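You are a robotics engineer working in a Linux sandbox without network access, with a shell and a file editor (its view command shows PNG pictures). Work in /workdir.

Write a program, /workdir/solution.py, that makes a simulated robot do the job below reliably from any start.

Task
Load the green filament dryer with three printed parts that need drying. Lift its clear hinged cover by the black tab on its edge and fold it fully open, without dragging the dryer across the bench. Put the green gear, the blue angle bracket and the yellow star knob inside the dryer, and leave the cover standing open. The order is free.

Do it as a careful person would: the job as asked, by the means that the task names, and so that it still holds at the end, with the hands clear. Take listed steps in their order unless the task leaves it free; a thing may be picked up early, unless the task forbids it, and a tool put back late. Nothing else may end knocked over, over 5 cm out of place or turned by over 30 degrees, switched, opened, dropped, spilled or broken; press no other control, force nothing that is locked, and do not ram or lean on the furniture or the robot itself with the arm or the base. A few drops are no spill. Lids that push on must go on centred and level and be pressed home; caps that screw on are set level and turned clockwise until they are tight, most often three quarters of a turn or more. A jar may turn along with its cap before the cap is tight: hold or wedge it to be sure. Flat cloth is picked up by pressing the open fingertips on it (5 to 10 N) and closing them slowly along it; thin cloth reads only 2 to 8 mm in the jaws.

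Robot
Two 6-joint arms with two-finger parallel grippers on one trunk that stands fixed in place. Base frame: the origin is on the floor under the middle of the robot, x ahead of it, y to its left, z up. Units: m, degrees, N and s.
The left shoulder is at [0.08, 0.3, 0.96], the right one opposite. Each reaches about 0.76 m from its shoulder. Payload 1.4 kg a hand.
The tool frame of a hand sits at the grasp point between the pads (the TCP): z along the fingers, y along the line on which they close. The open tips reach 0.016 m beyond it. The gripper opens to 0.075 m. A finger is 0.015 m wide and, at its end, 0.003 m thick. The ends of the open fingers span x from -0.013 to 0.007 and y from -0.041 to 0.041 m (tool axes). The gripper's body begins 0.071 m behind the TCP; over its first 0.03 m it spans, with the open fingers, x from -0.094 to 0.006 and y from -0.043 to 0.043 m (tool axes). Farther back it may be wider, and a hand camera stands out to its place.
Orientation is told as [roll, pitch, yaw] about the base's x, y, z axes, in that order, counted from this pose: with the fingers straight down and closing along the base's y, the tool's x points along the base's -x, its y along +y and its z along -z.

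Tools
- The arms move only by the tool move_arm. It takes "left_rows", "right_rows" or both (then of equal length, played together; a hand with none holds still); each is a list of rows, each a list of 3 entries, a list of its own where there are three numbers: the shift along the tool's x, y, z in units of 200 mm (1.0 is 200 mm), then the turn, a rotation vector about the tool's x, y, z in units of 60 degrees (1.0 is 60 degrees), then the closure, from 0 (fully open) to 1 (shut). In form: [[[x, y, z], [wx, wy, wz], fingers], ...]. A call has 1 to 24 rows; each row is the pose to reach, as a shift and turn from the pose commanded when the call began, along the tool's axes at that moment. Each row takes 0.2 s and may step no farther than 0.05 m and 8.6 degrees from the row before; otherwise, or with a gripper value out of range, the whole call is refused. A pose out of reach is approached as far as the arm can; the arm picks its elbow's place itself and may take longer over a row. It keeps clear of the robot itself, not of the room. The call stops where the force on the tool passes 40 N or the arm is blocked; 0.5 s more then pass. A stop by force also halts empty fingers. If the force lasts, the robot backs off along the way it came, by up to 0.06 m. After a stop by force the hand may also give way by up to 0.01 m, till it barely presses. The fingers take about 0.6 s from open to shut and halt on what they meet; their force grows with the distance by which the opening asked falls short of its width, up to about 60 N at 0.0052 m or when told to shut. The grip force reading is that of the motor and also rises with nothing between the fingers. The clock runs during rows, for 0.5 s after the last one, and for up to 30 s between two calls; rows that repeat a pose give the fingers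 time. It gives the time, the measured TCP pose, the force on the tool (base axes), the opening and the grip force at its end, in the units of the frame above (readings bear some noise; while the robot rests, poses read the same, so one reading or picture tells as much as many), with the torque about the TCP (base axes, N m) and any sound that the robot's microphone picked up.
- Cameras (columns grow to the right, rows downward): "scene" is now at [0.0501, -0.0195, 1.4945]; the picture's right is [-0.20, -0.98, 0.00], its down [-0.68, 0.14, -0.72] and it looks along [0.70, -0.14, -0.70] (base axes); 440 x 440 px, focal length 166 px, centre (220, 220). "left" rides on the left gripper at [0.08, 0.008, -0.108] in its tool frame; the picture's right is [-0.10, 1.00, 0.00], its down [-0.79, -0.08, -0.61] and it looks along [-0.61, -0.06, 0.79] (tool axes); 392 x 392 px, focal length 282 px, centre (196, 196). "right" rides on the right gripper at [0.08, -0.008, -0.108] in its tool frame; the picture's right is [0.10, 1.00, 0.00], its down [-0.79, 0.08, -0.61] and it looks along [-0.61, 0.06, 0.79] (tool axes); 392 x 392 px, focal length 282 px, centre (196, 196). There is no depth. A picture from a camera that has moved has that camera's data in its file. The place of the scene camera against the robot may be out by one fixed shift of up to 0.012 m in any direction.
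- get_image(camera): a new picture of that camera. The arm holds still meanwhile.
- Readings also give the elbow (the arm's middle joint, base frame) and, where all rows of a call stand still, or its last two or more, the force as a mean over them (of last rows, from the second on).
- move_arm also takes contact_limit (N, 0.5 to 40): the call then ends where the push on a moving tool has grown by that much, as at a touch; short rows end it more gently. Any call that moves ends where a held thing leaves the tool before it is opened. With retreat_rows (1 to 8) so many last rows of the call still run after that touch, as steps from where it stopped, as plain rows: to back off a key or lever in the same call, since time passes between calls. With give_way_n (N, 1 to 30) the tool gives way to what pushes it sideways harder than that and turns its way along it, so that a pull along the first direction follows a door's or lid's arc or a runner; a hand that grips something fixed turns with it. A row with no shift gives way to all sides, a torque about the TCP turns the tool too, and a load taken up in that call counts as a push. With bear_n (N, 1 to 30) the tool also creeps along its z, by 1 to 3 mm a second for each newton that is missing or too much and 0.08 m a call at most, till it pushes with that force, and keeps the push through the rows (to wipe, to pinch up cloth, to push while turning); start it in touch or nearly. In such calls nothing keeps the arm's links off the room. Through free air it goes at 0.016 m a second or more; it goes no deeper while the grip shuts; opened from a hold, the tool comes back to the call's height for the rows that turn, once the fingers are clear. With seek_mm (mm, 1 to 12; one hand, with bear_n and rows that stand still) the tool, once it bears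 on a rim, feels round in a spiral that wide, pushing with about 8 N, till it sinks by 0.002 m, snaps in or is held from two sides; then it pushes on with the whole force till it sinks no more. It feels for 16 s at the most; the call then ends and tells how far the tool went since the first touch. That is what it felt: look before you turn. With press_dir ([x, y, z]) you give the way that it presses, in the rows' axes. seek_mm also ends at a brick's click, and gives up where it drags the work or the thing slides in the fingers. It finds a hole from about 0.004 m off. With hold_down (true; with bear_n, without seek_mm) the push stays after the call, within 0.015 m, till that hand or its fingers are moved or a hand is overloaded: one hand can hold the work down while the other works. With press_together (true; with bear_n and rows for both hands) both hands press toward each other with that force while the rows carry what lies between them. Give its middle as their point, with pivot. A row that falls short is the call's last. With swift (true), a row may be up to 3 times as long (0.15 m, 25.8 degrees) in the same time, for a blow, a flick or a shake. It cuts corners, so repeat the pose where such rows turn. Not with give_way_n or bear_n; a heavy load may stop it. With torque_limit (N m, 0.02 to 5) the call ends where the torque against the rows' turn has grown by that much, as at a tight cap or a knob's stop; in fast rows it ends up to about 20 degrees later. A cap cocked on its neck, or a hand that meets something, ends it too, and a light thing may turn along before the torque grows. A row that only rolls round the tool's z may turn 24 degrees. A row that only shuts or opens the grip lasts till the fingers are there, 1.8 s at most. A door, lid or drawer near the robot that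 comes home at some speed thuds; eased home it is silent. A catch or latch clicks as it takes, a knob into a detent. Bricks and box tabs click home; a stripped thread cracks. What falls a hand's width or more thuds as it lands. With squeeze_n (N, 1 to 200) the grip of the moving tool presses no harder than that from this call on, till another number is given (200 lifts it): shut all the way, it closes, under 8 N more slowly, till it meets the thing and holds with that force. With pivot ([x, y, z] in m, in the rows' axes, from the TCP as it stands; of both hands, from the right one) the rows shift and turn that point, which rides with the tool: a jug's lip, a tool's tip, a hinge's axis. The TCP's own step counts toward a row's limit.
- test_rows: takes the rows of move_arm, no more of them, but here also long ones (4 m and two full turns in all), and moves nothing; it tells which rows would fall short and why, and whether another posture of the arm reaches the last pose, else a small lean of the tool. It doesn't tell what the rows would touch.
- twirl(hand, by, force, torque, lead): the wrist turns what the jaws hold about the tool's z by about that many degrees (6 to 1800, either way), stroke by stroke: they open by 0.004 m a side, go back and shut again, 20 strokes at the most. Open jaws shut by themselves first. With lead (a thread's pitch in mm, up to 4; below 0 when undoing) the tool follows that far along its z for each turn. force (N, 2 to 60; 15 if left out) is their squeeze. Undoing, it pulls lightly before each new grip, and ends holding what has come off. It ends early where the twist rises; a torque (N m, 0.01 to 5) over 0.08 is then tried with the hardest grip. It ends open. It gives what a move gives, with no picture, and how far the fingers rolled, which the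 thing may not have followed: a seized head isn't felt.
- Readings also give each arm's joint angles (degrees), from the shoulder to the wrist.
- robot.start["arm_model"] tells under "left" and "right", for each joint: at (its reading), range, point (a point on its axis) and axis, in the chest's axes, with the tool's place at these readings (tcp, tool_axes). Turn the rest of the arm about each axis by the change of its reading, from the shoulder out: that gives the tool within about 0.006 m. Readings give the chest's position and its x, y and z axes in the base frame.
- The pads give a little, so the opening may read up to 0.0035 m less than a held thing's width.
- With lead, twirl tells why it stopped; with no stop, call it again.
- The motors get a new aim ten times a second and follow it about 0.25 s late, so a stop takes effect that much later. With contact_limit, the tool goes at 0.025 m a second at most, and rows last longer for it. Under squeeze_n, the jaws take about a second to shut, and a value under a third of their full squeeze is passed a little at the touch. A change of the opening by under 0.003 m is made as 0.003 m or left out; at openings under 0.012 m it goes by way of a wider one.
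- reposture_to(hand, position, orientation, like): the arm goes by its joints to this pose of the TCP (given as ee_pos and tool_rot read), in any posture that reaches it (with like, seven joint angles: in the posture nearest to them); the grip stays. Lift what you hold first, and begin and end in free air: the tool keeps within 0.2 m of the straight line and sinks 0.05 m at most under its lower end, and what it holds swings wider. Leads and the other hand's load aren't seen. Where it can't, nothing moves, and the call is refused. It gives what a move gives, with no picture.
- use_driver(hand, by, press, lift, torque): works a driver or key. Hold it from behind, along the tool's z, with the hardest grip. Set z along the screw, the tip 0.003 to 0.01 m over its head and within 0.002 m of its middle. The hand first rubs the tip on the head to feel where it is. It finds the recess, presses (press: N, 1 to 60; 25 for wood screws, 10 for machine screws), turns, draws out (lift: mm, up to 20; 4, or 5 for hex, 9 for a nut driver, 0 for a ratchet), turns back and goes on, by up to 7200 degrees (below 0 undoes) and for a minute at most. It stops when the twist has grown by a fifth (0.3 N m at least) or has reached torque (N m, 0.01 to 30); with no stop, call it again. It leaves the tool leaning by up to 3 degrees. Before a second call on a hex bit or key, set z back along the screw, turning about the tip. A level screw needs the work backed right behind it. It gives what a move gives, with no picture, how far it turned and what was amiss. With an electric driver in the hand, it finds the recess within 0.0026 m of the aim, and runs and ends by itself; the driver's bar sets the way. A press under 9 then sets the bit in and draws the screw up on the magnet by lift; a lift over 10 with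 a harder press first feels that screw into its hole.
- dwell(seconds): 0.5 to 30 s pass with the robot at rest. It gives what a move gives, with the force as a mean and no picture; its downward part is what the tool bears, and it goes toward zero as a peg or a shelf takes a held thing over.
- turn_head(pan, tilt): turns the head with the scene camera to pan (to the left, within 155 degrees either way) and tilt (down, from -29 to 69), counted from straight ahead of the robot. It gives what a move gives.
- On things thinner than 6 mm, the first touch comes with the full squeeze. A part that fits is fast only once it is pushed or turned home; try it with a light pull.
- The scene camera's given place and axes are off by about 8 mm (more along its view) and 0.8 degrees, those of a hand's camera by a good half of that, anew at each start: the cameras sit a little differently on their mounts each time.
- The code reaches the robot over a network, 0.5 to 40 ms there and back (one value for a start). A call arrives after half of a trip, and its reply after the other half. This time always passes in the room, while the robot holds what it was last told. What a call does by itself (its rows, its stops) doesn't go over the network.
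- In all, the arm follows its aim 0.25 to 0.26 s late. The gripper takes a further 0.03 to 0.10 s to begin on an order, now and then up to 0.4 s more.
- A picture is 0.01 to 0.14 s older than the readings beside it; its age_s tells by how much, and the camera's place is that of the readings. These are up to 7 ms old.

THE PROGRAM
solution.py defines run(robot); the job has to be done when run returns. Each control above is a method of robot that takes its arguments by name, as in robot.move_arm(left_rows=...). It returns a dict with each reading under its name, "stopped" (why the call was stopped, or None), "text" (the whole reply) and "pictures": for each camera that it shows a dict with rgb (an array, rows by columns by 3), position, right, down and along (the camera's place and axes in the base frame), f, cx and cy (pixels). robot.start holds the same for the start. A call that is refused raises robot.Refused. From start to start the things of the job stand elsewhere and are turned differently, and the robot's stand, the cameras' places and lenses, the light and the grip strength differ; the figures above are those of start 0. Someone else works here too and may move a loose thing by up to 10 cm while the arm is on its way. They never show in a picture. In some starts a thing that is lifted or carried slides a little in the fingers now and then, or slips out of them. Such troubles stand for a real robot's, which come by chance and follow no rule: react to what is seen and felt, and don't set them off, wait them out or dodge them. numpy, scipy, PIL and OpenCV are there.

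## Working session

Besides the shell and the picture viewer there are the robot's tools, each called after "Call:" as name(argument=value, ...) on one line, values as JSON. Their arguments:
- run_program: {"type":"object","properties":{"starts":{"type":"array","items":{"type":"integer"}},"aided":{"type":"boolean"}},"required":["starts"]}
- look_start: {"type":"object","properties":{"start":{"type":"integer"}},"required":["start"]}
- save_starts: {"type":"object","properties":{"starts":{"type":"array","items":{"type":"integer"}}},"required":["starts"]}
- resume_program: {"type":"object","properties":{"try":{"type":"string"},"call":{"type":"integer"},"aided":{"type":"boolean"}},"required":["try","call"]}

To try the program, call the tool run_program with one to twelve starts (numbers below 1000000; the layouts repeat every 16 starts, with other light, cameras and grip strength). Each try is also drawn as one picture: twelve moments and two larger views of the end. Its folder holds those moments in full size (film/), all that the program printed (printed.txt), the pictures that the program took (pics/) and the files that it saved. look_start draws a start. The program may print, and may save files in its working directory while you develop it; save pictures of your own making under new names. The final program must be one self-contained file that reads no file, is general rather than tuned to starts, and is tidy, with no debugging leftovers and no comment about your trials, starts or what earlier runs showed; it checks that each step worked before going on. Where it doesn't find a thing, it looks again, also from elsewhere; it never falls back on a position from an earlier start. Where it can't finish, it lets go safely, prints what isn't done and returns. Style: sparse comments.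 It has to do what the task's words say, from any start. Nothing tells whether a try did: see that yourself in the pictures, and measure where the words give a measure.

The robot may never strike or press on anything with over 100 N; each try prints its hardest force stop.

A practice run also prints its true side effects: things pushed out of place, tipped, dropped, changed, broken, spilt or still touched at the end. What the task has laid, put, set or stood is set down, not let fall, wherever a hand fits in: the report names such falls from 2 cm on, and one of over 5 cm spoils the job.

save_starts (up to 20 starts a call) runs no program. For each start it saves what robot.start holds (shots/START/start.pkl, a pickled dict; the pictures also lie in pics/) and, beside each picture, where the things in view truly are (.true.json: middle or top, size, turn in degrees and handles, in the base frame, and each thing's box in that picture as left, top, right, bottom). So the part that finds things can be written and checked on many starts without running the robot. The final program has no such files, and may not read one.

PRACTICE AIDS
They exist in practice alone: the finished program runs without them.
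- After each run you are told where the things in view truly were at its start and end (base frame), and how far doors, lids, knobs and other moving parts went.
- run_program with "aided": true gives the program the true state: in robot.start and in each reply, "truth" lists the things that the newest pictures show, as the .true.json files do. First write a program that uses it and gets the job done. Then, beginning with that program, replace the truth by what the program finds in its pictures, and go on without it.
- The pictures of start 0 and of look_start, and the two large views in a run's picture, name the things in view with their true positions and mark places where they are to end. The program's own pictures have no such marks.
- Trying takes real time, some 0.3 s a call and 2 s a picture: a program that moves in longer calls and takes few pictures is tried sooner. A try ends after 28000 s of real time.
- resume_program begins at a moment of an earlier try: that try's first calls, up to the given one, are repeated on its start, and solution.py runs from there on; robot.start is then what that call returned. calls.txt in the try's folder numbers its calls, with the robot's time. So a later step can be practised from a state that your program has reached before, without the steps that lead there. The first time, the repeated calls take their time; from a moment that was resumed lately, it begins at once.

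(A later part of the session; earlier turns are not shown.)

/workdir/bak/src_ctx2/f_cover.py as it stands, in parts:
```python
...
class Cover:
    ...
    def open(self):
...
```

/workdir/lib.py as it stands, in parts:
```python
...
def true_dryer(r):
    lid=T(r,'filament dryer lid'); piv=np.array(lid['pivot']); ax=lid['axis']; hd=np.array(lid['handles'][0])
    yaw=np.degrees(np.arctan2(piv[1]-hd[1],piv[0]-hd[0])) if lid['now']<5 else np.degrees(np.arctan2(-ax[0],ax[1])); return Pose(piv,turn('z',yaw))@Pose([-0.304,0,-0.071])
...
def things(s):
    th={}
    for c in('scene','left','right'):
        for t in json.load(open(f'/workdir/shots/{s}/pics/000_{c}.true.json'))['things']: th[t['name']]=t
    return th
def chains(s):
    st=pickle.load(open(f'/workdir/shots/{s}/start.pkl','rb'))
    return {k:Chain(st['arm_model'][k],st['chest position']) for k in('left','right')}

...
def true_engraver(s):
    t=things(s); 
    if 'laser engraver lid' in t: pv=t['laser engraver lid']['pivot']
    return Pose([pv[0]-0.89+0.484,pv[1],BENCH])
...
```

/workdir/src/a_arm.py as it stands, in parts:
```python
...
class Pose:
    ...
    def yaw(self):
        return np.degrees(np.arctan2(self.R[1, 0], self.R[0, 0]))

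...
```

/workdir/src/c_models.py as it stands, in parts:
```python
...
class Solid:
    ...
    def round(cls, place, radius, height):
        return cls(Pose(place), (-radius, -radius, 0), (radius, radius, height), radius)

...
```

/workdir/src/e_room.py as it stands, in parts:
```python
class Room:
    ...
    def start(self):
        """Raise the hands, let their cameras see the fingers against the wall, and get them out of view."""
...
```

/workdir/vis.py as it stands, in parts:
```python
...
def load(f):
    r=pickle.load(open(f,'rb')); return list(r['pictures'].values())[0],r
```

```bash
cd /workdir && cat src/g_load.py; cat dev.py; cat lib.py; cat t19.py; cat ex.py
```

```text
NIP = vec(0, 0, 0.011)  # tool point that holds a part
TIP_CORNERS = vec([0.007, 0, 0.016], [-0.007, 0, 0.016])
SIGHT_LINE = vec([0.022, 0, -0.024, 0], [0.04, 0, -0.05, 0.002], [0.06, 0, -0.08, 0.004])
HOVER = 0.05
EMPTY = 0.0008  # fingers that close further hold nothing
CARRY = DECK + 0.025  # of a carried part's foot above the bench

# How a part is taken (the hand's yaw, lean and side tilt), its pose in the hand, and the hand's pose in the well.
Plan = namedtuple("Plan", "hand grip angles held place")


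def roominess(clearance, slack, enough=0.024):
    """A score that grows with free space and with distance from the joint limits; -inf where either lacks."""
    score = 3.5 * np.log(np.clip(clearance, 0.003, enough)) + 1.6 * np.log(np.clip(slack, 5, 30))
    return np.where((clearance > 0.003) & (slack > 5), score, -np.inf)


class Loader:
    """Finds one part and puts it into the dryer's well."""

    def __init__(self, room, part):
        self.room, self.part = room, part
        self.job = f"putting the {part.name} in"
        self.hand = None
        self.failed = []

    def spots(self, view, share=1.0):
        """Places on the bench or the dryer where the view shows the part's colour in about its size."""
        room, part, eye = self.room, self.part, view.pose.p
        middle = 0.3 * part.lies[0].height
        places = []
        for spot in view.spots(part.layer, share * part.level, BENCH + middle, 0.35 * part.width, 1.8 * part.width):
            deck, floor, bench = (eye + (spot - eye) * (BENCH + z + middle - eye[2]) / (spot - eye)[2] - middle * UP
                                  for z in (DECK, WELL_FLOOR, 0))
            on_deck = Solid(room.dryer, *DRYER_BOXES[0]).distance(deck - 0.01 * UP) < -0.004
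            on_engraver = room.engraver and Solid(room.engraver, (0, -225, 0), (450, 225, 99)).distance(bench) <= 0
            if on_deck:
                places.append(deck)
            if room.in_well(floor):
                places.append(floor)
            elif not on_deck and not on_engraver:
                places.append(bench)
        if not places and share == 1:
            return self.spots(view, 0.7)
        return sorted(places, key=lambda place: np.linalg.norm(place - room.dryer(vec(0.1, 0, 0))))

    def window(self, view, place):
        return view.mask([place + block((-32, -32, 0), (32, 32, 30))], 6)

    def match(self, view, lie, guess, shift, heading):
        """Fit the part near a guess; gives how alike picture and fit are, the lie and the pose."""
        layer, level = self.part.layer, self.part.level
        pose, _ = view.fit([(layer, lie.pieces, 140)], guess, shift, 0, heading, [1])
        return view.likeness(layer, level, [pose(piece) for piece in lie.pieces], self.window(view, pose.p)), lie, pose

    def recognise(self, view):
        """Try the part's lies and headings on each spot of its colour; True if one fits."""
        part, found = self.part, []
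        for place in self.spots(view)[:3]:
            window = self.window(view, place)
            for rank, lie in enumerate(part.lies):
                guesses = [Pose(place, turn("z", yaw)) for yaw in range(0, lie.period, 20)]
                guesses.sort(key=lambda pose: -view.likeness(part.layer, part.level, [pose(p) for p in lie.pieces], window))
                for guess in guesses[:5 if rank == 0 else 3]:
                    alike, lie, pose = self.match(view, lie, guess, vec(0.006, 0.006, 0.001), 15)
                    found.append((alike - 0.02 * (rank > 0), lie, pose))
        alike, lie, pose = max(found, key=lambda item: item[0], default=(0, None, None))
        if alike > 0.65:
            part.lie, part.pose = lie, pose
        return alike > 0.65

    def vantage(self, hand, place):
        """A pose from which the hand's camera looks down on a place, or None."""
        poses, costs = [], []
        for swing, lean, distance in product((0, -30, 30), (10, 20, 30, 40, 50), (0.11, 0.14)):
            poses.append(holding(vec(0, 0, distance), place, aim(hand.heading_to(place) + swing, lean)))
            costs.append(lean / 20 + abs(swing) / 40 + 20 * distance)
        slack = np.array([hand.chain.slack(pose) for pose in poses])
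        scores = roominess(self.room.clearance(poses, hand_balls(OPEN)) - 0.015, slack) - costs
        return poses[scores.argmax()] if np.isfinite(scores.max()) else None

    def take_up(self, hand):
        self.room.park(hand.other)
        self.hand, hand.closure = hand, 0.0

    def inspect(self, place):
        """Look down on a place, and once more if the part shows off to one side."""
        for _ in range(2):
            hands = sorted(self.room.hands, key=lambda hand: np.linalg.norm(place - hand.chain.base) - 0.15 * (hand is self.hand))
            hand, pose = next(((hand, pose) for hand in hands if (pose := self.vantage(hand, place))), (None, None))
            if not hand:
                return False
            self.take_up(hand)
            self.room.travel(hand, pose)
            view = hand.look()
            found = self.recognise(view)
            near = [self.part.pose.p] if found else self.spots(view)
            if not near or np.linalg.norm(near[0] - place) < 0.03:
                break
            place = near[0]
        return found

    def places(self):
        """Where to look: where the part last was, where the overview shows it, then all round the dryer."""
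        if self.part.pose:
            yield self.part.pose.p
        self.part.pose = None
        yield from self.spots(self.room.overview())[:3]
        for x, y in ((0.16, 0), (0, 0.2), (0.17, 0.2), (0, 0.33), (-0.06, 0), (0, -0.2), (0.15, -0.17), (0, -0.33)):
            yield self.room.dryer(vec(x, y, 0))

    def grasp(self, grip, angles):
        pose = holding(NIP, self.part.pose(grip.point), aim(*angles))
        return pose.shifted(UP * max(self.part.pose.p[2] + grip.floor - pose(TIP_CORNERS)[:, 2].min(), 0))

    def picks(self, hand):
        """Ways to grasp the part, with their scores."""
        part = self.part
        heading = hand.heading_to(part.pose.p)
        for grip in part.lie.grips:
            if grip.heading is None:
                swings = range(-96, 97, 12)
            else:
                swings = wrap(part.pose.yaw() + grip.heading + vec(-90, 90) - heading)
            sides = (0, -12, 12) if grip.width < 0.04 else (0,)
            angles = list(product(heading + np.array(swings), range(10, 51, 5), sides))
            poses = [self.grasp(grip, each) for each in angles]
            slack = np.array([hand.chain.slack(pose) for pose in poses])
            scores = roominess(self.room.clearance(poses, np.r_[hand_balls(grip.opening), SIGHT_LINE], part), slack)
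            scores -= [abs(yaw - heading) / 90 + abs(lean - 24) / 16 + abs(side) / 9 for yaw, lean, side in angles]
            for plan in self.failed:
                scores -= [0.8 * (grip is plan.grip) + 0.4 * (lean == plan.angles[1]) for _, lean, _ in angles]
            for score, each in zip(scores, angles):
                if score > -np.inf:
                    yield score - grip.cost, Plan(hand, grip, each, self.grasp(grip, each[:2]).inv() @ part.pose, None)

    def loaded_balls(self, plan):
        corners = plan.held(self.part.lie.corners)
        return np.r_[hand_balls(plan.grip.opening), np.c_[corners, np.zeros(len(corners))]]

    def setting_down(self, plan):
        """The score of the best place in the well for a part held as planned, and the hand's pose there."""
        room, hand = self.room, plan.hand
        poses, costs = [], []
        for x, y, swing, tip in product((0.112, 0.13, 0.17), (0.064, 0, -0.064), (0, -25, 25), (0, -8, 8, -15, 15)):
            spot = room.dryer(vec(x, y, WELL_FLOOR))
            R = aim(hand.heading_to(spot) + swing, plan.angles[1] + tip)
            corners = plan.held(self.part.lie.corners) @ R.T
            poses.append(Pose(spot - vec(*(R @ plan.held.p)[:2], corners[:, 2].min()), R))
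            costs.append(abs(swing) / 90 + abs(tip) / 10 + 15 * (x - 0.112) + 12 * abs(y - 0.064 * hand.sign))
        slack = np.array([hand.chain.slack(pose) for pose in poses])
        scores = roominess(room.clearance(poses, self.loaded_balls(plan), self.part), slack, 0.016) - costs
        return scores.max(), poses[scores.argmax()]

    def drift(self, plan):
        """A step aside on the way up from the part, which takes the hand away from what stands close by."""
        pick = self.grasp(plan.grip, plan.angles)
        steps = [0 * UP] + [turn("z", angle)[:, 0] * 0.024 for angle in range(0, 360, 30)]
        poses = [pick.shifted(share * step + height * UP) for step in steps for share, height in ((0.5, 0.012), (1, 0.024), (1, 0.07))]
        free = self.room.clearance(poses, self.loaded_balls(plan), self.part).reshape(len(steps), -1)
        return steps[np.minimum(free, 0.02).sum(1).argmax()]

    def way_in(self, plan):
        """The loaded hand's way from just above the bench to just above the well's floor, or None."""
        hand, pick = plan.hand, self.grasp(plan.grip, plan.angles)
        aside = pick.shifted(self.drift(plan) + 0.024 * UP)
        lifted = hand.raised(aside, max(BENCH + CARRY - self.part.pose.p[2] - 0.024, 0.01))
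        over = hand.raised(plan.place, CARRY - WELL_FLOOR)
        across = self.room.route(hand, lifted, over, self.loaded_balls(plan), self.part)
        down = line(over, plan.place.shifted(0.014 * UP), 0.015)
        return across and line(pick, aside, 0.007) + line(aside, lifted, 0.015) + across + down

    def plan(self):
        for hand in sorted(self.room.hands, key=lambda hand: hand is not self.hand):
            places, plans = {}, []
            for score, plan in sorted(self.picks(hand), key=lambda item: -item[0])[:60]:
                kind = id(plan.grip), plan.angles[1]
                if kind not in places:
                    places[kind] = self.setting_down(plan)
                plans.append((score + places[kind][0], plan._replace(place=places[kind][1])))
            for score, plan in sorted(plans, key=lambda item: -item[0])[:12]:
                if score > -np.inf and self.way_in(plan):
                    return plan
        raise Failed("no hand can take it where it lies")

    def follow_part(self, plan, first):
        """Look at the part again and bring the plan up to date; fails if it is not where it was first seen."""
        part = self.part
        alike, _, pose = self.match(plan.hand.look(), part.lie, first, vec(0.005, 0.005, 0.0015), 4)
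        if alike < 0.45 or np.linalg.norm(pose.p - first.p) > 0.018:
            raise Failed("it was moved")
        turned = 0 if plan.grip.heading is None else wrap(pose.yaw() - part.pose.yaw())
        part.pose = pose
        return plan._replace(angles=plan.angles + vec(turned, 0, 0))

    def pick(self, plan):
        hand, grip = plan.hand, plan.grip
        self.take_up(hand)
        hand.closure = 1 - grip.opening / OPEN
        first, drift = self.part.pose, self.drift(plan)
        self.room.travel(hand, hand.raised(self.grasp(grip, plan.angles).shifted(drift / 2), HOVER), grip.opening)
        for away, within, tries in ((0.016 * UP + drift / 5, 0.003, 3), (0 * UP, 0.002, 2), (0 * UP, 0.003, 1)):
            plan = self.follow_part(plan, first)
            if not hand.settle(self.grasp(grip, plan.angles).shifted(away), within, tries):
                raise Failed("the hand was stopped above it")
        hand.grip(0, squeeze_n=22)
        if not EMPTY < hand.gap < grip.opening - 0.006:
            raise Failed("the fingers missed it")
        return plan

    def carry(self, plan):
        """Take the part over the well; if the hand does not get there with it, put it back."""
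        hand, start = plan.hand, plan.hand.aim
        way = self.way_in(plan)
        if not way:
            raise Failed("there is no clear way into the dryer")
        done = 0
        for _ in range(3):
            arrived = hand.follow(way[done:])
            if hand.gap < EMPTY or hand.squeeze < 8:
                raise Failed("it slipped from the fingers")
            if arrived:
                return
            done = int(np.argmin([hand.pose.gap_to(pose)[0] for pose in way]))
        hand.follow(way[:done][::-1] + [start])
        raise Failed("the hand was stopped on its way into the dryer")

    def set_down(self, plan):
        hand = plan.hand
        hand.settle(plan.place.shifted(0.010 * UP), 0.005, 1)
        hand.shift(plan.place.shifted(-0.005 * UP), 0.004)
        self.part.pose = Pose([*(hand.pose @ plan.held).p[:2], BENCH + WELL_FLOOR])
        self.release(plan)

    def release(self, plan):
        hand = plan.hand
        hand.grip(plan.grip.opening)
        hand.straight(hand.raised(hand.aim, HOVER), 0.012)

    def stow(self):
        """Carry on until the part is seen in the well."""
        trouble = "it does not stay in the dryer"
        for _ in range(8):
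            plan = None
            try:
                if not any(self.inspect(place) for place in self.places()):
                    trouble = "it is nowhere to be seen"
                    break
                if self.room.in_well(self.part.pose.p):
                    return
                plan = self.plan()
                plan = self.pick(plan)
                self.carry(plan)
                self.set_down(plan)
            except Failed as reason:
                trouble = reason
                if plan:
                    self.failed.append(plan)
                    self.release(plan)
        raise Failed(trouble)


import pickle, sys, traceback, time
np.set_printoptions(precision=4,suppress=True,linewidth=200)
LOGF=open('dev.txt','w')
def log(*a): print(*a,file=LOGF,flush=True)
def T(r,n): return next((t for t in r.get('truth',[]) if t['name']==n),None)
class Spy:
    def __init__(s,robot): s._r=robot; s.last=robot.start; s.n=0; s.pics=0; s.lastpic={}
    def __getattr__(s,k):
        f=getattr(s._r,k)
        if k in('start','Refused'): return f
        def call(**kw):
            r=f(**kw); s.n+=1
            if k=='get_image':
                s.pics+=1; s.lastpic=r; pickle.dump({'pictures':r['pictures'],'truth':r.get('truth',[]),'state':{a:b for a,b in s.last.items() if a not in('pictures','truth','text','arm_model')},'side':kw['camera']},open(f'p{s.pics:03d}_{kw["camera"]}.pkl','wb'))
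            else: s.last=r
            return r
        return call
def where(skip=2):
    return '>'.join(f.name for f in traceback.extract_stack()[:-skip] if f.name not in('<module>','run','follow','straight','play','_play','call','main') and 'solution' in f.filename)[-46:]
_play=play
def play(paths,**o):
    ok=_play(paths,**o)
    for h in paths:
        r=h.robot.last; lid=T(r,'filament dryer lid'); d=T(r,'filament dryer')
        extra=[(k,v) for k,v in r.items() if 'out of reach' in k or 'sound' in k or 'hear' in k]
        log(h.robot.n,h.side[0],r['clock'],where(),h.pose.p.round(3),'e',((h.pose.p-h.aim.p)*1000).round(0),'F',np.round(r[h.side+'_wrist_force']),'gap',h.gap,r[h.side+'_grasp_force'],r['stopped'] or '',extra or '',f"lid {lid['now']}" if lid else '',(d['centre'],d['yaw'],d['tilt']) if d else '')
    return ok
_fit=View.fit
def fit(v,marks,guess,*a,**k):
    pose,share=_fit(v,marks,guess,*a,**k); fit.n+=1
    if 'match' not in where(): log('   fit',fit.n,where(),marks[0][0],'share %.2f'%share,'at',pose.p.round(4),'moved',((pose.p-guess.p)*1000).round(1),np.degrees(rotvec(pose.R@guess.R.T)).round(1))
    if 'match' not in where() and (share>0.35 or v.rgb.shape[0]==392):
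        im=cv2.resize(v.rgb,None,fx=2,fy=2,interpolation=cv2.INTER_CUBIC)
        P,n,e,c,seen=v.edges(marks,pose,2.5); px=v.project(pose(P))
        for a,b,w,s,nn in zip(px,e,c,seen,n):
            if s>0.5: cv2.circle(im,tuple(np.int32(((a+.5)*2-.5)*16)),14,(255,0,255) if w>0.5 and abs((a-b)@nn)<1.2 else (0,255,255),-1,cv2.LINE_AA,4)
        cv2.imwrite(f'fit{fit.n:03d}.jpg',im[...,::-1])
    return pose,share
fit.n=0; View.fit=fit
_upd=Survey.update
def upd(s,h,seen):
    ok=_upd(s,h,seen); log('   survey',ok,h.offsets.round(1),s.state[12:].round(4)); return ok
Survey.update=upd

NAMES={'green gear':'plastic gear','blue angle bracket':'plastic bracket','yellow star knob':'yellow knob'}
def ptruth(robot,part):
    t=T(robot.lastpic,NAMES[part.name]) if hasattr(robot,'lastpic') else None
    return (t['centre'],t['yaw'],t['tilt']) if t else ''
_Finit=Failed.__init__
def Finit(s,*a): _Finit(s,*a); log('!! FAILED',where(),*a); print('F:',*a)
Failed.__init__=Finit
def drawpart(v,part,lie,pose,name):
    im=cv2.resize(v.rgb,None,fx=2,fy=2,interpolation=cv2.INTER_CUBIC)
    for pc in lie.pieces:
        px=v.project(pose(pc)); h=cv2.convexHull(np.int32(((px+.5)*2-.5)*16)); cv2.polylines(im,[h],True,(255,0,255),1,cv2.LINE_AA,4)
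    cv2.imwrite(name,im[...,::-1])
_match=Loader.match
def match(s,v,lie,guess,shift,heading):
    r=_match(s,v,lie,guess,shift,heading); s.matches=getattr(s,'matches',[])+[r]
    if 'follow_part' in where():
        log('   follow',s.room.robot.pics,s.part.name,'alike %.2f'%r[0],r[2].p.round(4),round(r[2].yaw()),'moved',((r[2].p-guess.p)*1000).round(1),ptruth(s.room.robot,s.part))
        drawpart(v,s.part,r[1],r[2],f'part{s.room.robot.pics:03d}.jpg')
    return r
Loader.match=match
_rec=Loader.recognise
def rec(s,v):
    s.matches=[]; ok=_rec(s,v)
    best=sorted(s.matches,key=lambda m:-m[0])
    log('   recognise',s.room.robot.pics,s.part.name,ok,[(round(m[0],2),s.part.lies.index(m[1]),round(m[2].yaw())) for m in best[:4]],best[0][2].p.round(4) if best else '',ptruth(s.room.robot,s.part))
    if best: drawpart(v,s.part,best[0][1],best[0][2],f'part{s.room.robot.pics:03d}.jpg')
    return ok
Loader.recognise=rec
_plan=Loader.plan
def plan(s):
    t=time.process_time(); p=_plan(s)
    log('   plan',s.part.name,p.hand.side,'grip',p.grip.width,p.grip.point.round(3),np.round(p.angles),'place',s.room.dryer.inv()(p.place.p).round(3),'%.1fs'%(time.process_time()-t)); return p
Loader.plan=plan
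_fn=Room.find_neighbours
def fn(s,v):
    _fn(s,v); log('   neighbours',s.engraver and s.engraver.p.round(3),s.spool and s.spool.p.round(3))
Room.find_neighbours=fn
_run=run
def run(robot):
    spy=Spy(robot); _run(spy); print('calls',spy.n,'pics',spy.pics,'clock',spy.last['clock'])
import glob
from vis import *
for _f in sorted(glob.glob('/workdir/src/*.py')): exec(compile(open(_f).read(),_f,'exec'))
STARTS=(0,1,3,4,6,7,9,10,13,14)
def T(r,n): return next((t for t in r.get('truth',[]) if t['name']==n),None)
def true_dryer(r):
    lid=T(r,'filament dryer lid'); piv=np.array(lid['pivot']); ax=lid['axis']; hd=np.array(lid['handles'][0])
    yaw=np.degrees(np.arctan2(piv[1]-hd[1],piv[0]-hd[0])) if lid['now']<5 else np.degrees(np.arctan2(-ax[0],ax[1])); return Pose(piv,turn('z',yaw))@Pose([-0.304,0,-0.071])
def overlay(v,marks,pose,k=2,im=None,reach=2.5):
    if im is None: im=cv2.resize(v.rgb,None,fx=k,fy=k,interpolation=cv2.INTER_CUBIC)
    P,n,e,c,seen=v.edges(marks,pose,reach); px=v.project(pose(P))
    for a,b,w,s,nn in zip(px,e,c,seen,n):
        if s<0.5: continue
        ok=w>0.5 and abs((a-b)@nn)<1.2
        cv2.circle(im,tuple(np.int32(((a+.5)*k-.5)*16)),14,(255,0,255) if ok else (0,255,255),-1,cv2.LINE_AA,4)
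    return im
def things(s):
    th={}
    for c in('scene','left','right'):
        for t in json.load(open(f'/workdir/shots/{s}/pics/000_{c}.true.json'))['things']: th[t['name']]=t
    return th
def chains(s):
    st=pickle.load(open(f'/workdir/shots/{s}/start.pkl','rb'))
    return {k:Chain(st['arm_model'][k],st['chest position']) for k in('left','right')}

SCENES=[sorted(glob.glob(f'/workdir/runs/015_start{s}/*scene.pkl'))[-1] for s in(1,7,14,5)]+[f'/workdir/runs/009_start{s}/scene.pkl' for s in STARTS]
def wire(v,pieces,pose,im,k,col=(255,0,255)):
    for pc in pieces:
        px=v.project(pose(pc)); h=cv2.convexHull(np.int32(((px+.5)*k-.5)*16)); cv2.polylines(im,[h],True,col,1,cv2.LINE_AA,4)
    return im
import re
def startno(f): return int(re.search(r'start(\d+)',f).group(1))%16
def true_engraver(s):
    t=things(s); 
    if 'laser engraver lid' in t: pv=t['laser engraver lid']['pivot']
    return Pose([pv[0]-0.89+0.484,pv[1],BENCH])
class FakeRobot:
    def __init__(s,n,pic=None): s.start=pickle.load(open(f'/workdir/shots/{n%16}/start.pkl','rb')); s.pic=pic
    def get_image(s,camera): return {'pictures':{camera:s.pic}}
def fake_room(n,pic=None,angle=98):
    room=Room(FakeRobot(n,pic)); room.angle=angle; room.park=lambda h:None
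    room.survey=Survey(room.hands,true_dryer({'truth':list(things(n%16).values())})); return room
import pickle,glob,numpy as np,os,cv2
H=[];ims=[]
for n in sorted(map(int,os.listdir('shots'))):
    s=pickle.load(open(f'shots/{n}/start.pkl','rb')); p=s['pictures']['scene']
    if 'head pan, tilt' in s: H.append([*p['position'],*s['head pan, tilt'],p['f'],*s['chest position'],*s['left_ee_pos'],*s['right_ee_pos'],s['pictures']['left']['f']])
    else:
        print(n,n%16,np.round(p['position'],2),np.round(p['along'],2),round(p['f']),p['rgb'].shape[:2])
        im=cv2.resize(p['rgb'],(300,300),interpolation=cv2.INTER_AREA); cv2.putText(im,str(n),(5,20),0,0.7,(255,0,255),2); ims.append(im)
H=np.array(H); np.set_printoptions(suppress=True,linewidth=200,precision=3); print(len(H)); print(H.min(0)); print(H.max(0))
while len(ims)%6: ims.append(ims[0]*0)
cv2.imwrite('pics/m.png',np.vstack([np.hstack(ims[i:i+6]) for i in range(0,len(ims),6)])[...,::-1])
import sys
open('/workdir/solution.py','w').write(''.join(open(f).read() for f in sys.argv[1:]))
```

```bash
cd /workdir && python3 - <<'E'
import pickle,glob,numpy as np,os,cv2
np.set_printoptions(suppress=True,linewidth=200,precision=3)
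for n in sorted(map(int,os.listdir('shots'))):
    s=pickle.load(open(f'shots/{n}/start.pkl','rb')); p=s['pictures']['scene']
    l,r=np.array(s['left_ee_pos']),np.array(s['right_ee_pos'])
    odd=abs(l[0]-0.306)>0.01 or abs(r[0]-0.306)>0.01 or abs(l[1]-0.3)>0.01 or abs(l[2]-0.885)>0.01
    if odd or 'head pan, tilt' not in s:
        print(n,n%16,'FIX' if 'head pan, tilt' not in s else '   ',np.round(p['position'],2),np.round(p['along'],2),round(p['f']),p['rgb'].shape[:2], *( [l,s['left_tool_rot'],r,s['right_tool_rot']] if odd else []))
E
ls runs | tail -30; cat ed.py; cat lg.sh
```

```text
1 1     [0.05 0.01 1.49] [ 0.71  0.05 -0.7 ] 219 (440, 440) [0.398 0.299 0.885] [0.3, -0.3, -0.5] [ 0.306 -0.302  0.884] [-0.3, -0.1, 0.0]
4 4     [ 0.05 -0.02  1.49] [ 0.7  -0.14 -0.7 ] 183 (440, 440) [0.483 0.197 0.883] [-0.3, 0.4, -0.3] [ 0.307 -0.303  0.884] [-0.4, -0.3, 0.0]
6 6     [0.05 0.01 1.49] [ 0.68  0.06 -0.73] 202 (440, 440) [0.306 0.3   0.884] [0.3, -0.2, -0.5] [ 0.399 -0.302  0.884] [-0.4, -0.3, 0.1]
7 7 FIX [-0.1   0.57  1.99] [ 0.42 -0.46 -0.78] 604 (440, 440)
9 9     [0.06 0.   1.5 ] [ 0.76  0.04 -0.65] 183 (440, 440) [0.398 0.303 0.886] [0.3, -0.4, 0.0] [ 0.307 -0.299  0.885] [0.0, -0.3, 0.5]
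13 13     [0.05 0.   1.49] [ 0.7   0.04 -0.71] 207 (440, 440) [0.397 0.299 0.885] [0.3, 0.0, -0.6] [ 0.306 -0.3    0.884] [0.2, 0.0, 0.0]
14 14 FIX [-0.04  0.39  1.72] [ 0.55 -0.39 -0.73] 470 (440, 440) [0.305 0.298 0.885] [-0.4, 0.0, -0.5] [ 0.397 -0.299  0.884] [-0.3, 0.0, 0.6]
200 8 FIX [-0.31 -0.89  2.19] [ 0.45  0.54 -0.71] 604 (440, 440)
201 9     [ 0.05 -0.    1.49] [ 0.68 -0.   -0.73] 218 (440, 440) [0.398 0.299 0.885] [0.2, -0.3, -0.5] [ 0.306 -0.302  0.884] [0.0, -0.3, 0.0]
205 13     [ 0.06 -0.    1.5 ] [ 0.78 -0.01 -0.63] 165 (440, 440) [0.397 0.303 0.885] [0.3, 0.1, 0.1] [ 0.306 -0.298  0.884] [0.3, -0.2, 0.5]
206 14 FIX [-0.05  0.38  1.72] [ 0.57 -0.38 -0.73] 471 (440, 440) [0.305 0.302 0.885] [0.4, 0.0, -0.1] [ 0.397 -0.299  0.884] [-0.3, 0.0, 0.6]
209 1     [ 0.04 -0.01  1.48] [ 0.64 -0.06 -0.77] 167 (440, 440) [0.398 0.301 0.885] [0.4, -0.3, -0.2] [ 0.306 -0.302  0.884] [-0.3, -0.1, 0.0]
211 3 FIX [-0.14  0.64  1.92] [ 0.42 -0.55 -0.72] 604 (440, 440)
212 4     [ 0.05 -0.01  1.49] [ 0.67 -0.09 -0.73] 195 (440, 440) [0.483 0.197 0.883] [-0.3, 0.4, -0.3] [ 0.307 -0.303  0.884] [-0.4, -0.3, 0.0]
214 6     [0.05 0.01 1.5 ] [ 0.74  0.1  -0.66] 182 (440, 440) [0.306 0.301 0.884] [0.3, -0.2, -0.5] [ 0.398 -0.302  0.884] [-0.4, -0.3, 0.1]
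217 9 FIX [-0.52  1.19  1.56] [ 0.56 -0.77 -0.3 ] 604 (440, 440) [0.398 0.303 0.886] [0.3, -0.3, 0.0] [ 0.307 -0.299  0.884] [0.0, -0.3, 0.5]
221 13 FIX [ 0.05 -0.51  1.65] [ 0.41  0.58 -0.7 ] 426 (440, 440) [0.397 0.299 0.885] [0.3, 0.1, -0.6] [ 0.306 -0.298  0.884] [0.3, -0.2, 0.5]
222 14 FIX [-0.1   0.48  2.1 ] [ 0.43 -0.34 -0.84] 604 (440, 440) [0.306 0.302 0.885] [0.3, -0.1, -0.1] [ 0.397 -0.299  0.884] [-0.2, 0.0, 0.6]
225 1     [0.06 0.   1.5 ] [ 0.78  0.   -0.63] 202 (440, 440) [0.398 0.301 0.885] [0.4, -0.3, -0.2] [ 0.306 -0.302  0.884] [-0.3, -0.1, 0.0]
228 4     [ 0.04 -0.02  1.48] [ 0.61 -0.13 -0.78] 202 (440, 440) [0.485 0.2   0.885] [0.3, -0.2, -0.1] [ 0.307 -0.298  0.885] [0.4, -0.4, 0.5]
230 6     [ 0.05 -0.    1.49] [ 0.72 -0.03 -0.7 ] 201 (440, 440) [0.306 0.302 0.884] [0.3, -0.2, 0.0] [ 0.398 -0.302  0.884] [-0.4, -0.3, 0.1]
233 9 FIX [-0.33  0.89  1.33] [ 0.59 -0.78 -0.21] 604 (440, 440) [0.398 0.303 0.886] [0.3, -0.4, 0.0] [ 0.307 -0.299  0.884] [0.0, -0.3, 0.5]
237 13     [0.05 0.   1.49] [ 0.66  0.02 -0.75] 223 (440, 440) [0.397 0.303 0.885] [0.3, 0.1, 0.1] [ 0.306 -0.298  0.884] [0.3, -0.2, 0.5]
238 14 FIX [-0.93  1.28  2.12] [ 0.65 -0.58 -0.5 ] 604 (440, 440) [0.305 0.298 0.885] [-0.4, 0.0, -0.5] [ 0.397 -0.299  0.884] [-0.3, 0.0, 0.6]
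241 1     [0.05 0.01 1.49] [ 0.68  0.09 -0.73] 224 (440, 440) [0.398 0.303 0.885] [0.3, -0.3, 0.1] [ 0.306 -0.302  0.884] [-0.3, -0.1, 0.0]
242 2 FIX [-0.14 -0.59  1.96] [ 0.45  0.46 -0.76] 604 (440, 440)
244 4     [ 0.05 -0.01  1.49] [ 0.66 -0.07 -0.75] 182 (440, 440) [0.484 0.199 0.884] [0.3, 0.2, -0.3] [ 0.307 -0.3    0.885] [0.4, -0.4, 0.2]
246 6     [ 0.05 -0.    1.49] [ 0.71 -0.03 -0.7 ] 169 (440, 440) [0.306 0.301 0.884] [0.3, -0.2, -0.4] [ 0.398 -0.303  0.883] [-0.4, -0.2, -0.1]
249 9     [0.05 0.01 1.49] [ 0.7   0.07 -0.71] 187 (440, 440) [0.398 0.301 0.885] [-0.4, -0.3, 0.0] [ 0.307 -0.302  0.884] [0.0, -0.3, 0.0]
253 13     [0.04 0.03 1.49] [ 0.64  0.18 -0.74] 176 (440, 440) [0.397 0.299 0.885] [0.0, 0.0, -0.4] [ 0.306 -0.301  0.884] [0.2, 0.0, 0.0]
254 14 FIX [-0.12  0.45  2.09] [ 0.45 -0.32 -0.83] 604 (440, 440) [0.305 0.302 0.885] [0.4, -0.1, -0.1] [ 0.397 -0.299  0.884] [-0.3, 0.0, 0.6]
257 1     [0.05 0.   1.5 ] [ 0.72  0.01 -0.69] 210 (440, 440) [0.398 0.299 0.885] [0.3, -0.3, -0.5] [ 0.306 -0.302  0.884] [-0.3, -0.1, 0.0]
260 4     [ 0.05 -0.03  1.5 ] [ 0.7  -0.19 -0.69] 183 (440, 440) [0.484 0.197 0.884] [-0.3, 0.2, -0.2] [ 0.307 -0.302  0.884] [-0.4, -0.4, 0.0]
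262 6     [ 0.05 -0.01  1.5 ] [ 0.73 -0.07 -0.68] 210 (440, 440) [0.306 0.299 0.884] [0.3, -0.1, -0.6] [ 0.398 -0.303  0.883] [-0.4, -0.2, -0.1]
265 9 FIX [-0.86  0.86  1.45] [ 0.81 -0.55 -0.22] 604 (440, 440) [0.398 0.303 0.886] [0.3, -0.4, 0.0] [ 0.307 -0.299  0.885] [0.0, -0.3, 0.5]
269 13     [0.05 0.   1.49] [ 0.69  0.03 -0.72] 187 (440, 440) [0.397 0.299 0.885] [0.0, 0.0, -0.4] [ 0.306 -0.3    0.884] [0.2, 0.0, 0.0]
270 14 FIX [-0.73  1.02  1.6 ] [ 0.73 -0.61 -0.32] 604 (440, 440) [0.305 0.298 0.885] [-0.4, 0.1, -0.5] [ 0.397 -0.299  0.884] [-0.3, 0.0, 0.6]
273 1     [0.05 0.01 1.49] [ 0.65  0.1  -0.75] 198 (440, 440) [0.398 0.301 0.885] [-0.4, -0.4, 0.1] [ 0.306 -0.3    0.884] [-0.4, -0.2, 0.5]
276 4     [ 0.04 -0.01  1.48] [ 0.63 -0.06 -0.77] 166 (440, 440) [0.485 0.2   0.886] [0.3, -0.2, -0.1] [ 0.307 -0.298  0.885] [0.4, -0.4, 0.5]
278 6     [ 0.05 -0.01  1.48] [ 0.64 -0.05 -0.77] 166 (440, 440) [0.306 0.3   0.884] [0.3, -0.1, -0.6] [ 0.398 -0.297  0.884] [0.4, -0.3, 0.6]
279 7 FIX [-0.07  0.5   2.05] [ 0.42 -0.44 -0.79] 604 (440, 440)
281 9     [ 0.05 -0.    1.49] [ 0.65 -0.01 -0.76] 170 (440, 440) [0.398 0.302 0.885] [-0.3, -0.3, 0.1] [ 0.307 -0.301  0.884] [0.0, -0.3, 0.0]
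285 13     [0.05 0.02 1.5 ] [ 0.73  0.12 -0.67] 208 (440, 440) [0.397 0.303 0.885] [0.3, 0.1, 0.1] [ 0.306 -0.298  0.885] [0.3, -0.2, 0.5]
286 14 FIX [-0.76  0.99  1.56] [ 0.75 -0.59 -0.3 ] 604 (440, 440) [0.305 0.298 0.885] [-0.4, 0.0, -0.5] [ 0.397 -0.299  0.884] [-0.3, 0.0, 0.6]
288 0 FIX [-0.16  0.58  1.96] [ 0.43 -0.5  -0.76] 604 (440, 440)
289 1 FIX [-0.8   1.52  1.8 ] [ 0.59 -0.73 -0.34] 604 (440, 440) [0.398 0.299 0.885] [0.3, -0.3, -0.5] [ 0.306 -0.302  0.884] [-0.3, -0.1, 0.0]
292 4     [ 0.05 -0.    1.49] [ 0.69 -0.02 -0.72] 218 (440, 440) [0.485 0.2   0.885] [0.3, -0.2, -0.1] [ 0.307 -0.298  0.885] [0.4, -0.4, 0.5]
294 6     [0.05 0.   1.49] [ 0.69  0.   -0.73] 223 (440, 440) [0.306 0.3   0.884] [0.3, -0.1, -0.6] [ 0.398 -0.303  0.883] [-0.4, -0.2, -0.1]
295 7 FIX [0.03 0.45 1.67] [ 0.45 -0.52 -0.73] 435 (440, 440)
297 9     [0.05 0.01 1.5 ] [ 0.72  0.07 -0.69] 225 (440, 440) [0.398 0.302 0.885] [-0.3, -0.3, 0.1] [ 0.307 -0.301  0.884] [0.0, -0.3, 0.0]
021_start8
022_start4
022_start7
022_start8
023_start4
024_start10
024_start3
024_start4
024_start7
025_start0
025_start13
025_start3
025_start7
026_start0
026_start7
027_start14
027_start7
027_start8
028_start16
028_start17
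028_start18
028_start19
028_start20
028_start21
028_start22
028_start23
028_start24
028_start25
028_start26
028_start27
def sub(f,a,b):
    f='/workdir/src/'+next(n for n in __import__('os').listdir('/workdir/src') if n.startswith(f))
    s=open(f).read(); assert s.count(a)==1,(f,a,s.count(a)); open(f,'w').write(s.replace(a,b))
#!/bin/bash
# lg.sh RUN PATTERN [width]
grep -E "$2" runs/$1/dev.txt | grep -v -E ' fit |neighbours' | sed -E 's/np.float64//g; s/ [_a-z>]*>(stow|lift|take_tab)>/ /; s/ [_a-z>]*open_cover>/ /; s/gap ([0-9.]+) ([0-9.]+)/g\1 \2/; s/ +/ /g; s/\. /  /g; s/ +/ /g; s/; the commanded pose is now the measured one//; s/(lid [-0-9.]+) \(.*/\1/; s/ lid 98.0//; s/(green|blue angle|yellow star) //; s/\.\]/]/g' | cut -c1-${3:-170}
```

```bash
cd /workdir && python3 - <<'E'
from lib import *
np.set_printoptions(suppress=True,linewidth=200,precision=3)
for s in range(16):
    th=things(s)
    d=true_dryer({'truth':list(th.values())})
    print(s,d.p[:2],round(d.yaw(),1),'eng',np.round(true_engraver(s).p[:2],2) if 'laser engraver lid' in th else None, {k[:14]:np.round(v.get('centre',v.get('top',[0,0]))[:2],2).tolist() for k,v in th.items() if any(w in k for w in('spool','gear','bracket','yellow knob'))})
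print(list(things(0)))
c=chains(0)['left']; print(c.low,c.high,c.length,c.base,c.tcp,c.out)
E
python3 - <<'E'
import pickle,cv2,numpy as np
ims=[]
for n in (217,233,238,265,270,289):
    p=pickle.load(open(f'/workdir/shots/{n}/start.pkl','rb'))['pictures']['scene']; im=p['rgb'].copy(); cv2.putText(im,str(n),(5,20),0,0.7,(255,0,255),2); ims.append(im)
cv2.imwrite('/workdir/pics/m.png',np.vstack([np.hstack(ims[:3]),np.hstack(ims[3:])])[...,::-1])
E
```

```text
0 [0.402 0.   ] 0.0 eng [ 0.48 -0.41] {'plastic gear': [0.36, -0.2], 'plastic bracke': [0.5, 0.16], 'yellow knob': [0.56, 0.18], 'filament spool': [0.47, 0.4]}
1 [0.402 0.05 ] 0.0 eng [ 0.48 -0.36] {'plastic gear': [0.46, -0.15], 'plastic bracke': [0.5, 0.23], 'yellow knob': [0.6, 0.22], 'filament spool': [0.47, 0.46]}
2 [ 0.4   -0.028] 1.7 eng [ 0.48 -0.41] {'plastic gear': [0.42, -0.22], 'plastic bracke': [0.46, 0.18], 'yellow knob': [0.52, 0.22], 'filament spool': [0.47, 0.4]}
3 [ 0.402 -0.05 ] 0.0 eng [ 0.48 -0.46] {'plastic gear': [0.43, -0.27], 'plastic bracke': [0.44, 0.12], 'yellow knob': [0.56, 0.12], 'filament spool': [0.47, 0.36]}
4 [ 0.352 -0.05 ] 0.0 eng [ 0.43 -0.46] {'plastic gear': [0.38, -0.25], 'plastic bracke': [0.33, 0.12], 'yellow knob': [0.54, 0.18], 'filament spool': [0.42, 0.36]}
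5 [ 0.387 -0.007] -3.1 eng [ 0.48 -0.41] {'plastic gear': [0.45, -0.2], 'plastic bracke': [0.4, 0.15], 'yellow knob': [0.57, 0.19], 'filament spool': [0.47, 0.4]}
6 [ 0.388 -0.004] 1.9 eng [ 0.53 -0.41] {'plastic gear': [0.43, -0.22], 'plastic bracke': [0.42, 0.22], 'yellow knob': [0.59, 0.17], 'filament spool': [0.52, 0.4]}
7 [0.414 0.016] -7.1 eng [ 0.48 -0.41] {'plastic gear': [0.45, -0.22], 'yellow knob': [0.61, 0.22], 'filament spool': [0.47, 0.4]}
8 [0.402 0.   ] 0.0 eng [ 0.48 -0.41] {'plastic gear': [0.45, -0.21], 'plastic bracke': [0.37, 0.19], 'yellow knob': [0.6, 0.18], 'filament spool': [0.47, 0.4]}
9 [0.402 0.05 ] 0.0 eng [ 0.48 -0.36] {'plastic gear': [0.37, -0.14], 'plastic bracke': [0.43, 0.28], 'yellow knob': [0.42, 0.22], 'filament spool': [0.47, 0.46]}
10 [0.402 0.   ] 0.0 eng [ 0.48 -0.41] {'plastic gear': [0.42, -0.18], 'plastic bracke': [0.35, 0.09], 'yellow knob': [0.52, 0.21], 'filament spool': [0.47, 0.4]}
11 [ 0.402 -0.05 ] 0.0 eng [ 0.48 -0.46] {'plastic gear': [0.36, -0.25], 'plastic bracke': [0.36, 0.16], 'yellow knob': [0.48, 0.11], 'filament spool': [0.47, 0.36]}
12 [ 0.375 -0.004] 3.5 eng [ 0.48 -0.41] {'plastic gear': [0.43, -0.19], 'plastic bracke': [0.41, 0.22], 'yellow knob': [0.51, 0.18], 'filament spool': [0.47, 0.4]}
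13 [0.371 0.027] 10.6 eng [ 0.48 -0.36] {'plastic gear': [0.41, -0.15], 'plastic bracke': [0.45, 0.27], 'yellow knob': [0.54, 0.25], 'filament spool': [0.47, 0.46]}
14 [0.452 0.15 ] 0.0 eng [ 0.53 -0.26] {'plastic gear': [0.41, -0.04], 'plastic bracke': [0.46, 0.39], 'yellow knob': [0.58, 0.32], 'filament spool': [0.52, 0.56]}
15 [0.402 0.   ] 0.0 eng [ 0.48 -0.41] {'plastic gear': [0.43, -0.2], 'plastic bracke': [0.51, 0.23], 'yellow knob': [0.51, 0.16], 'filament spool': [0.47, 0.4]}
['filament dryer lid', 'plastic gear', 'filament dryer well', 'plastic bracket', 'yellow knob', 'filament dryer', 'plywood blank', 'filament spool', 'filament dryer heat dial', 'laser engraver lid']
[-140.     -88.       0.     -74.236  -85.    -108.   ] [140.    118.    161.236 101.764  85.    108.   ] [0.264 0.252 0.074] [0.06 0.3  0.96] [ 0.044 -0.     0.166] 0.020000249998437525
```

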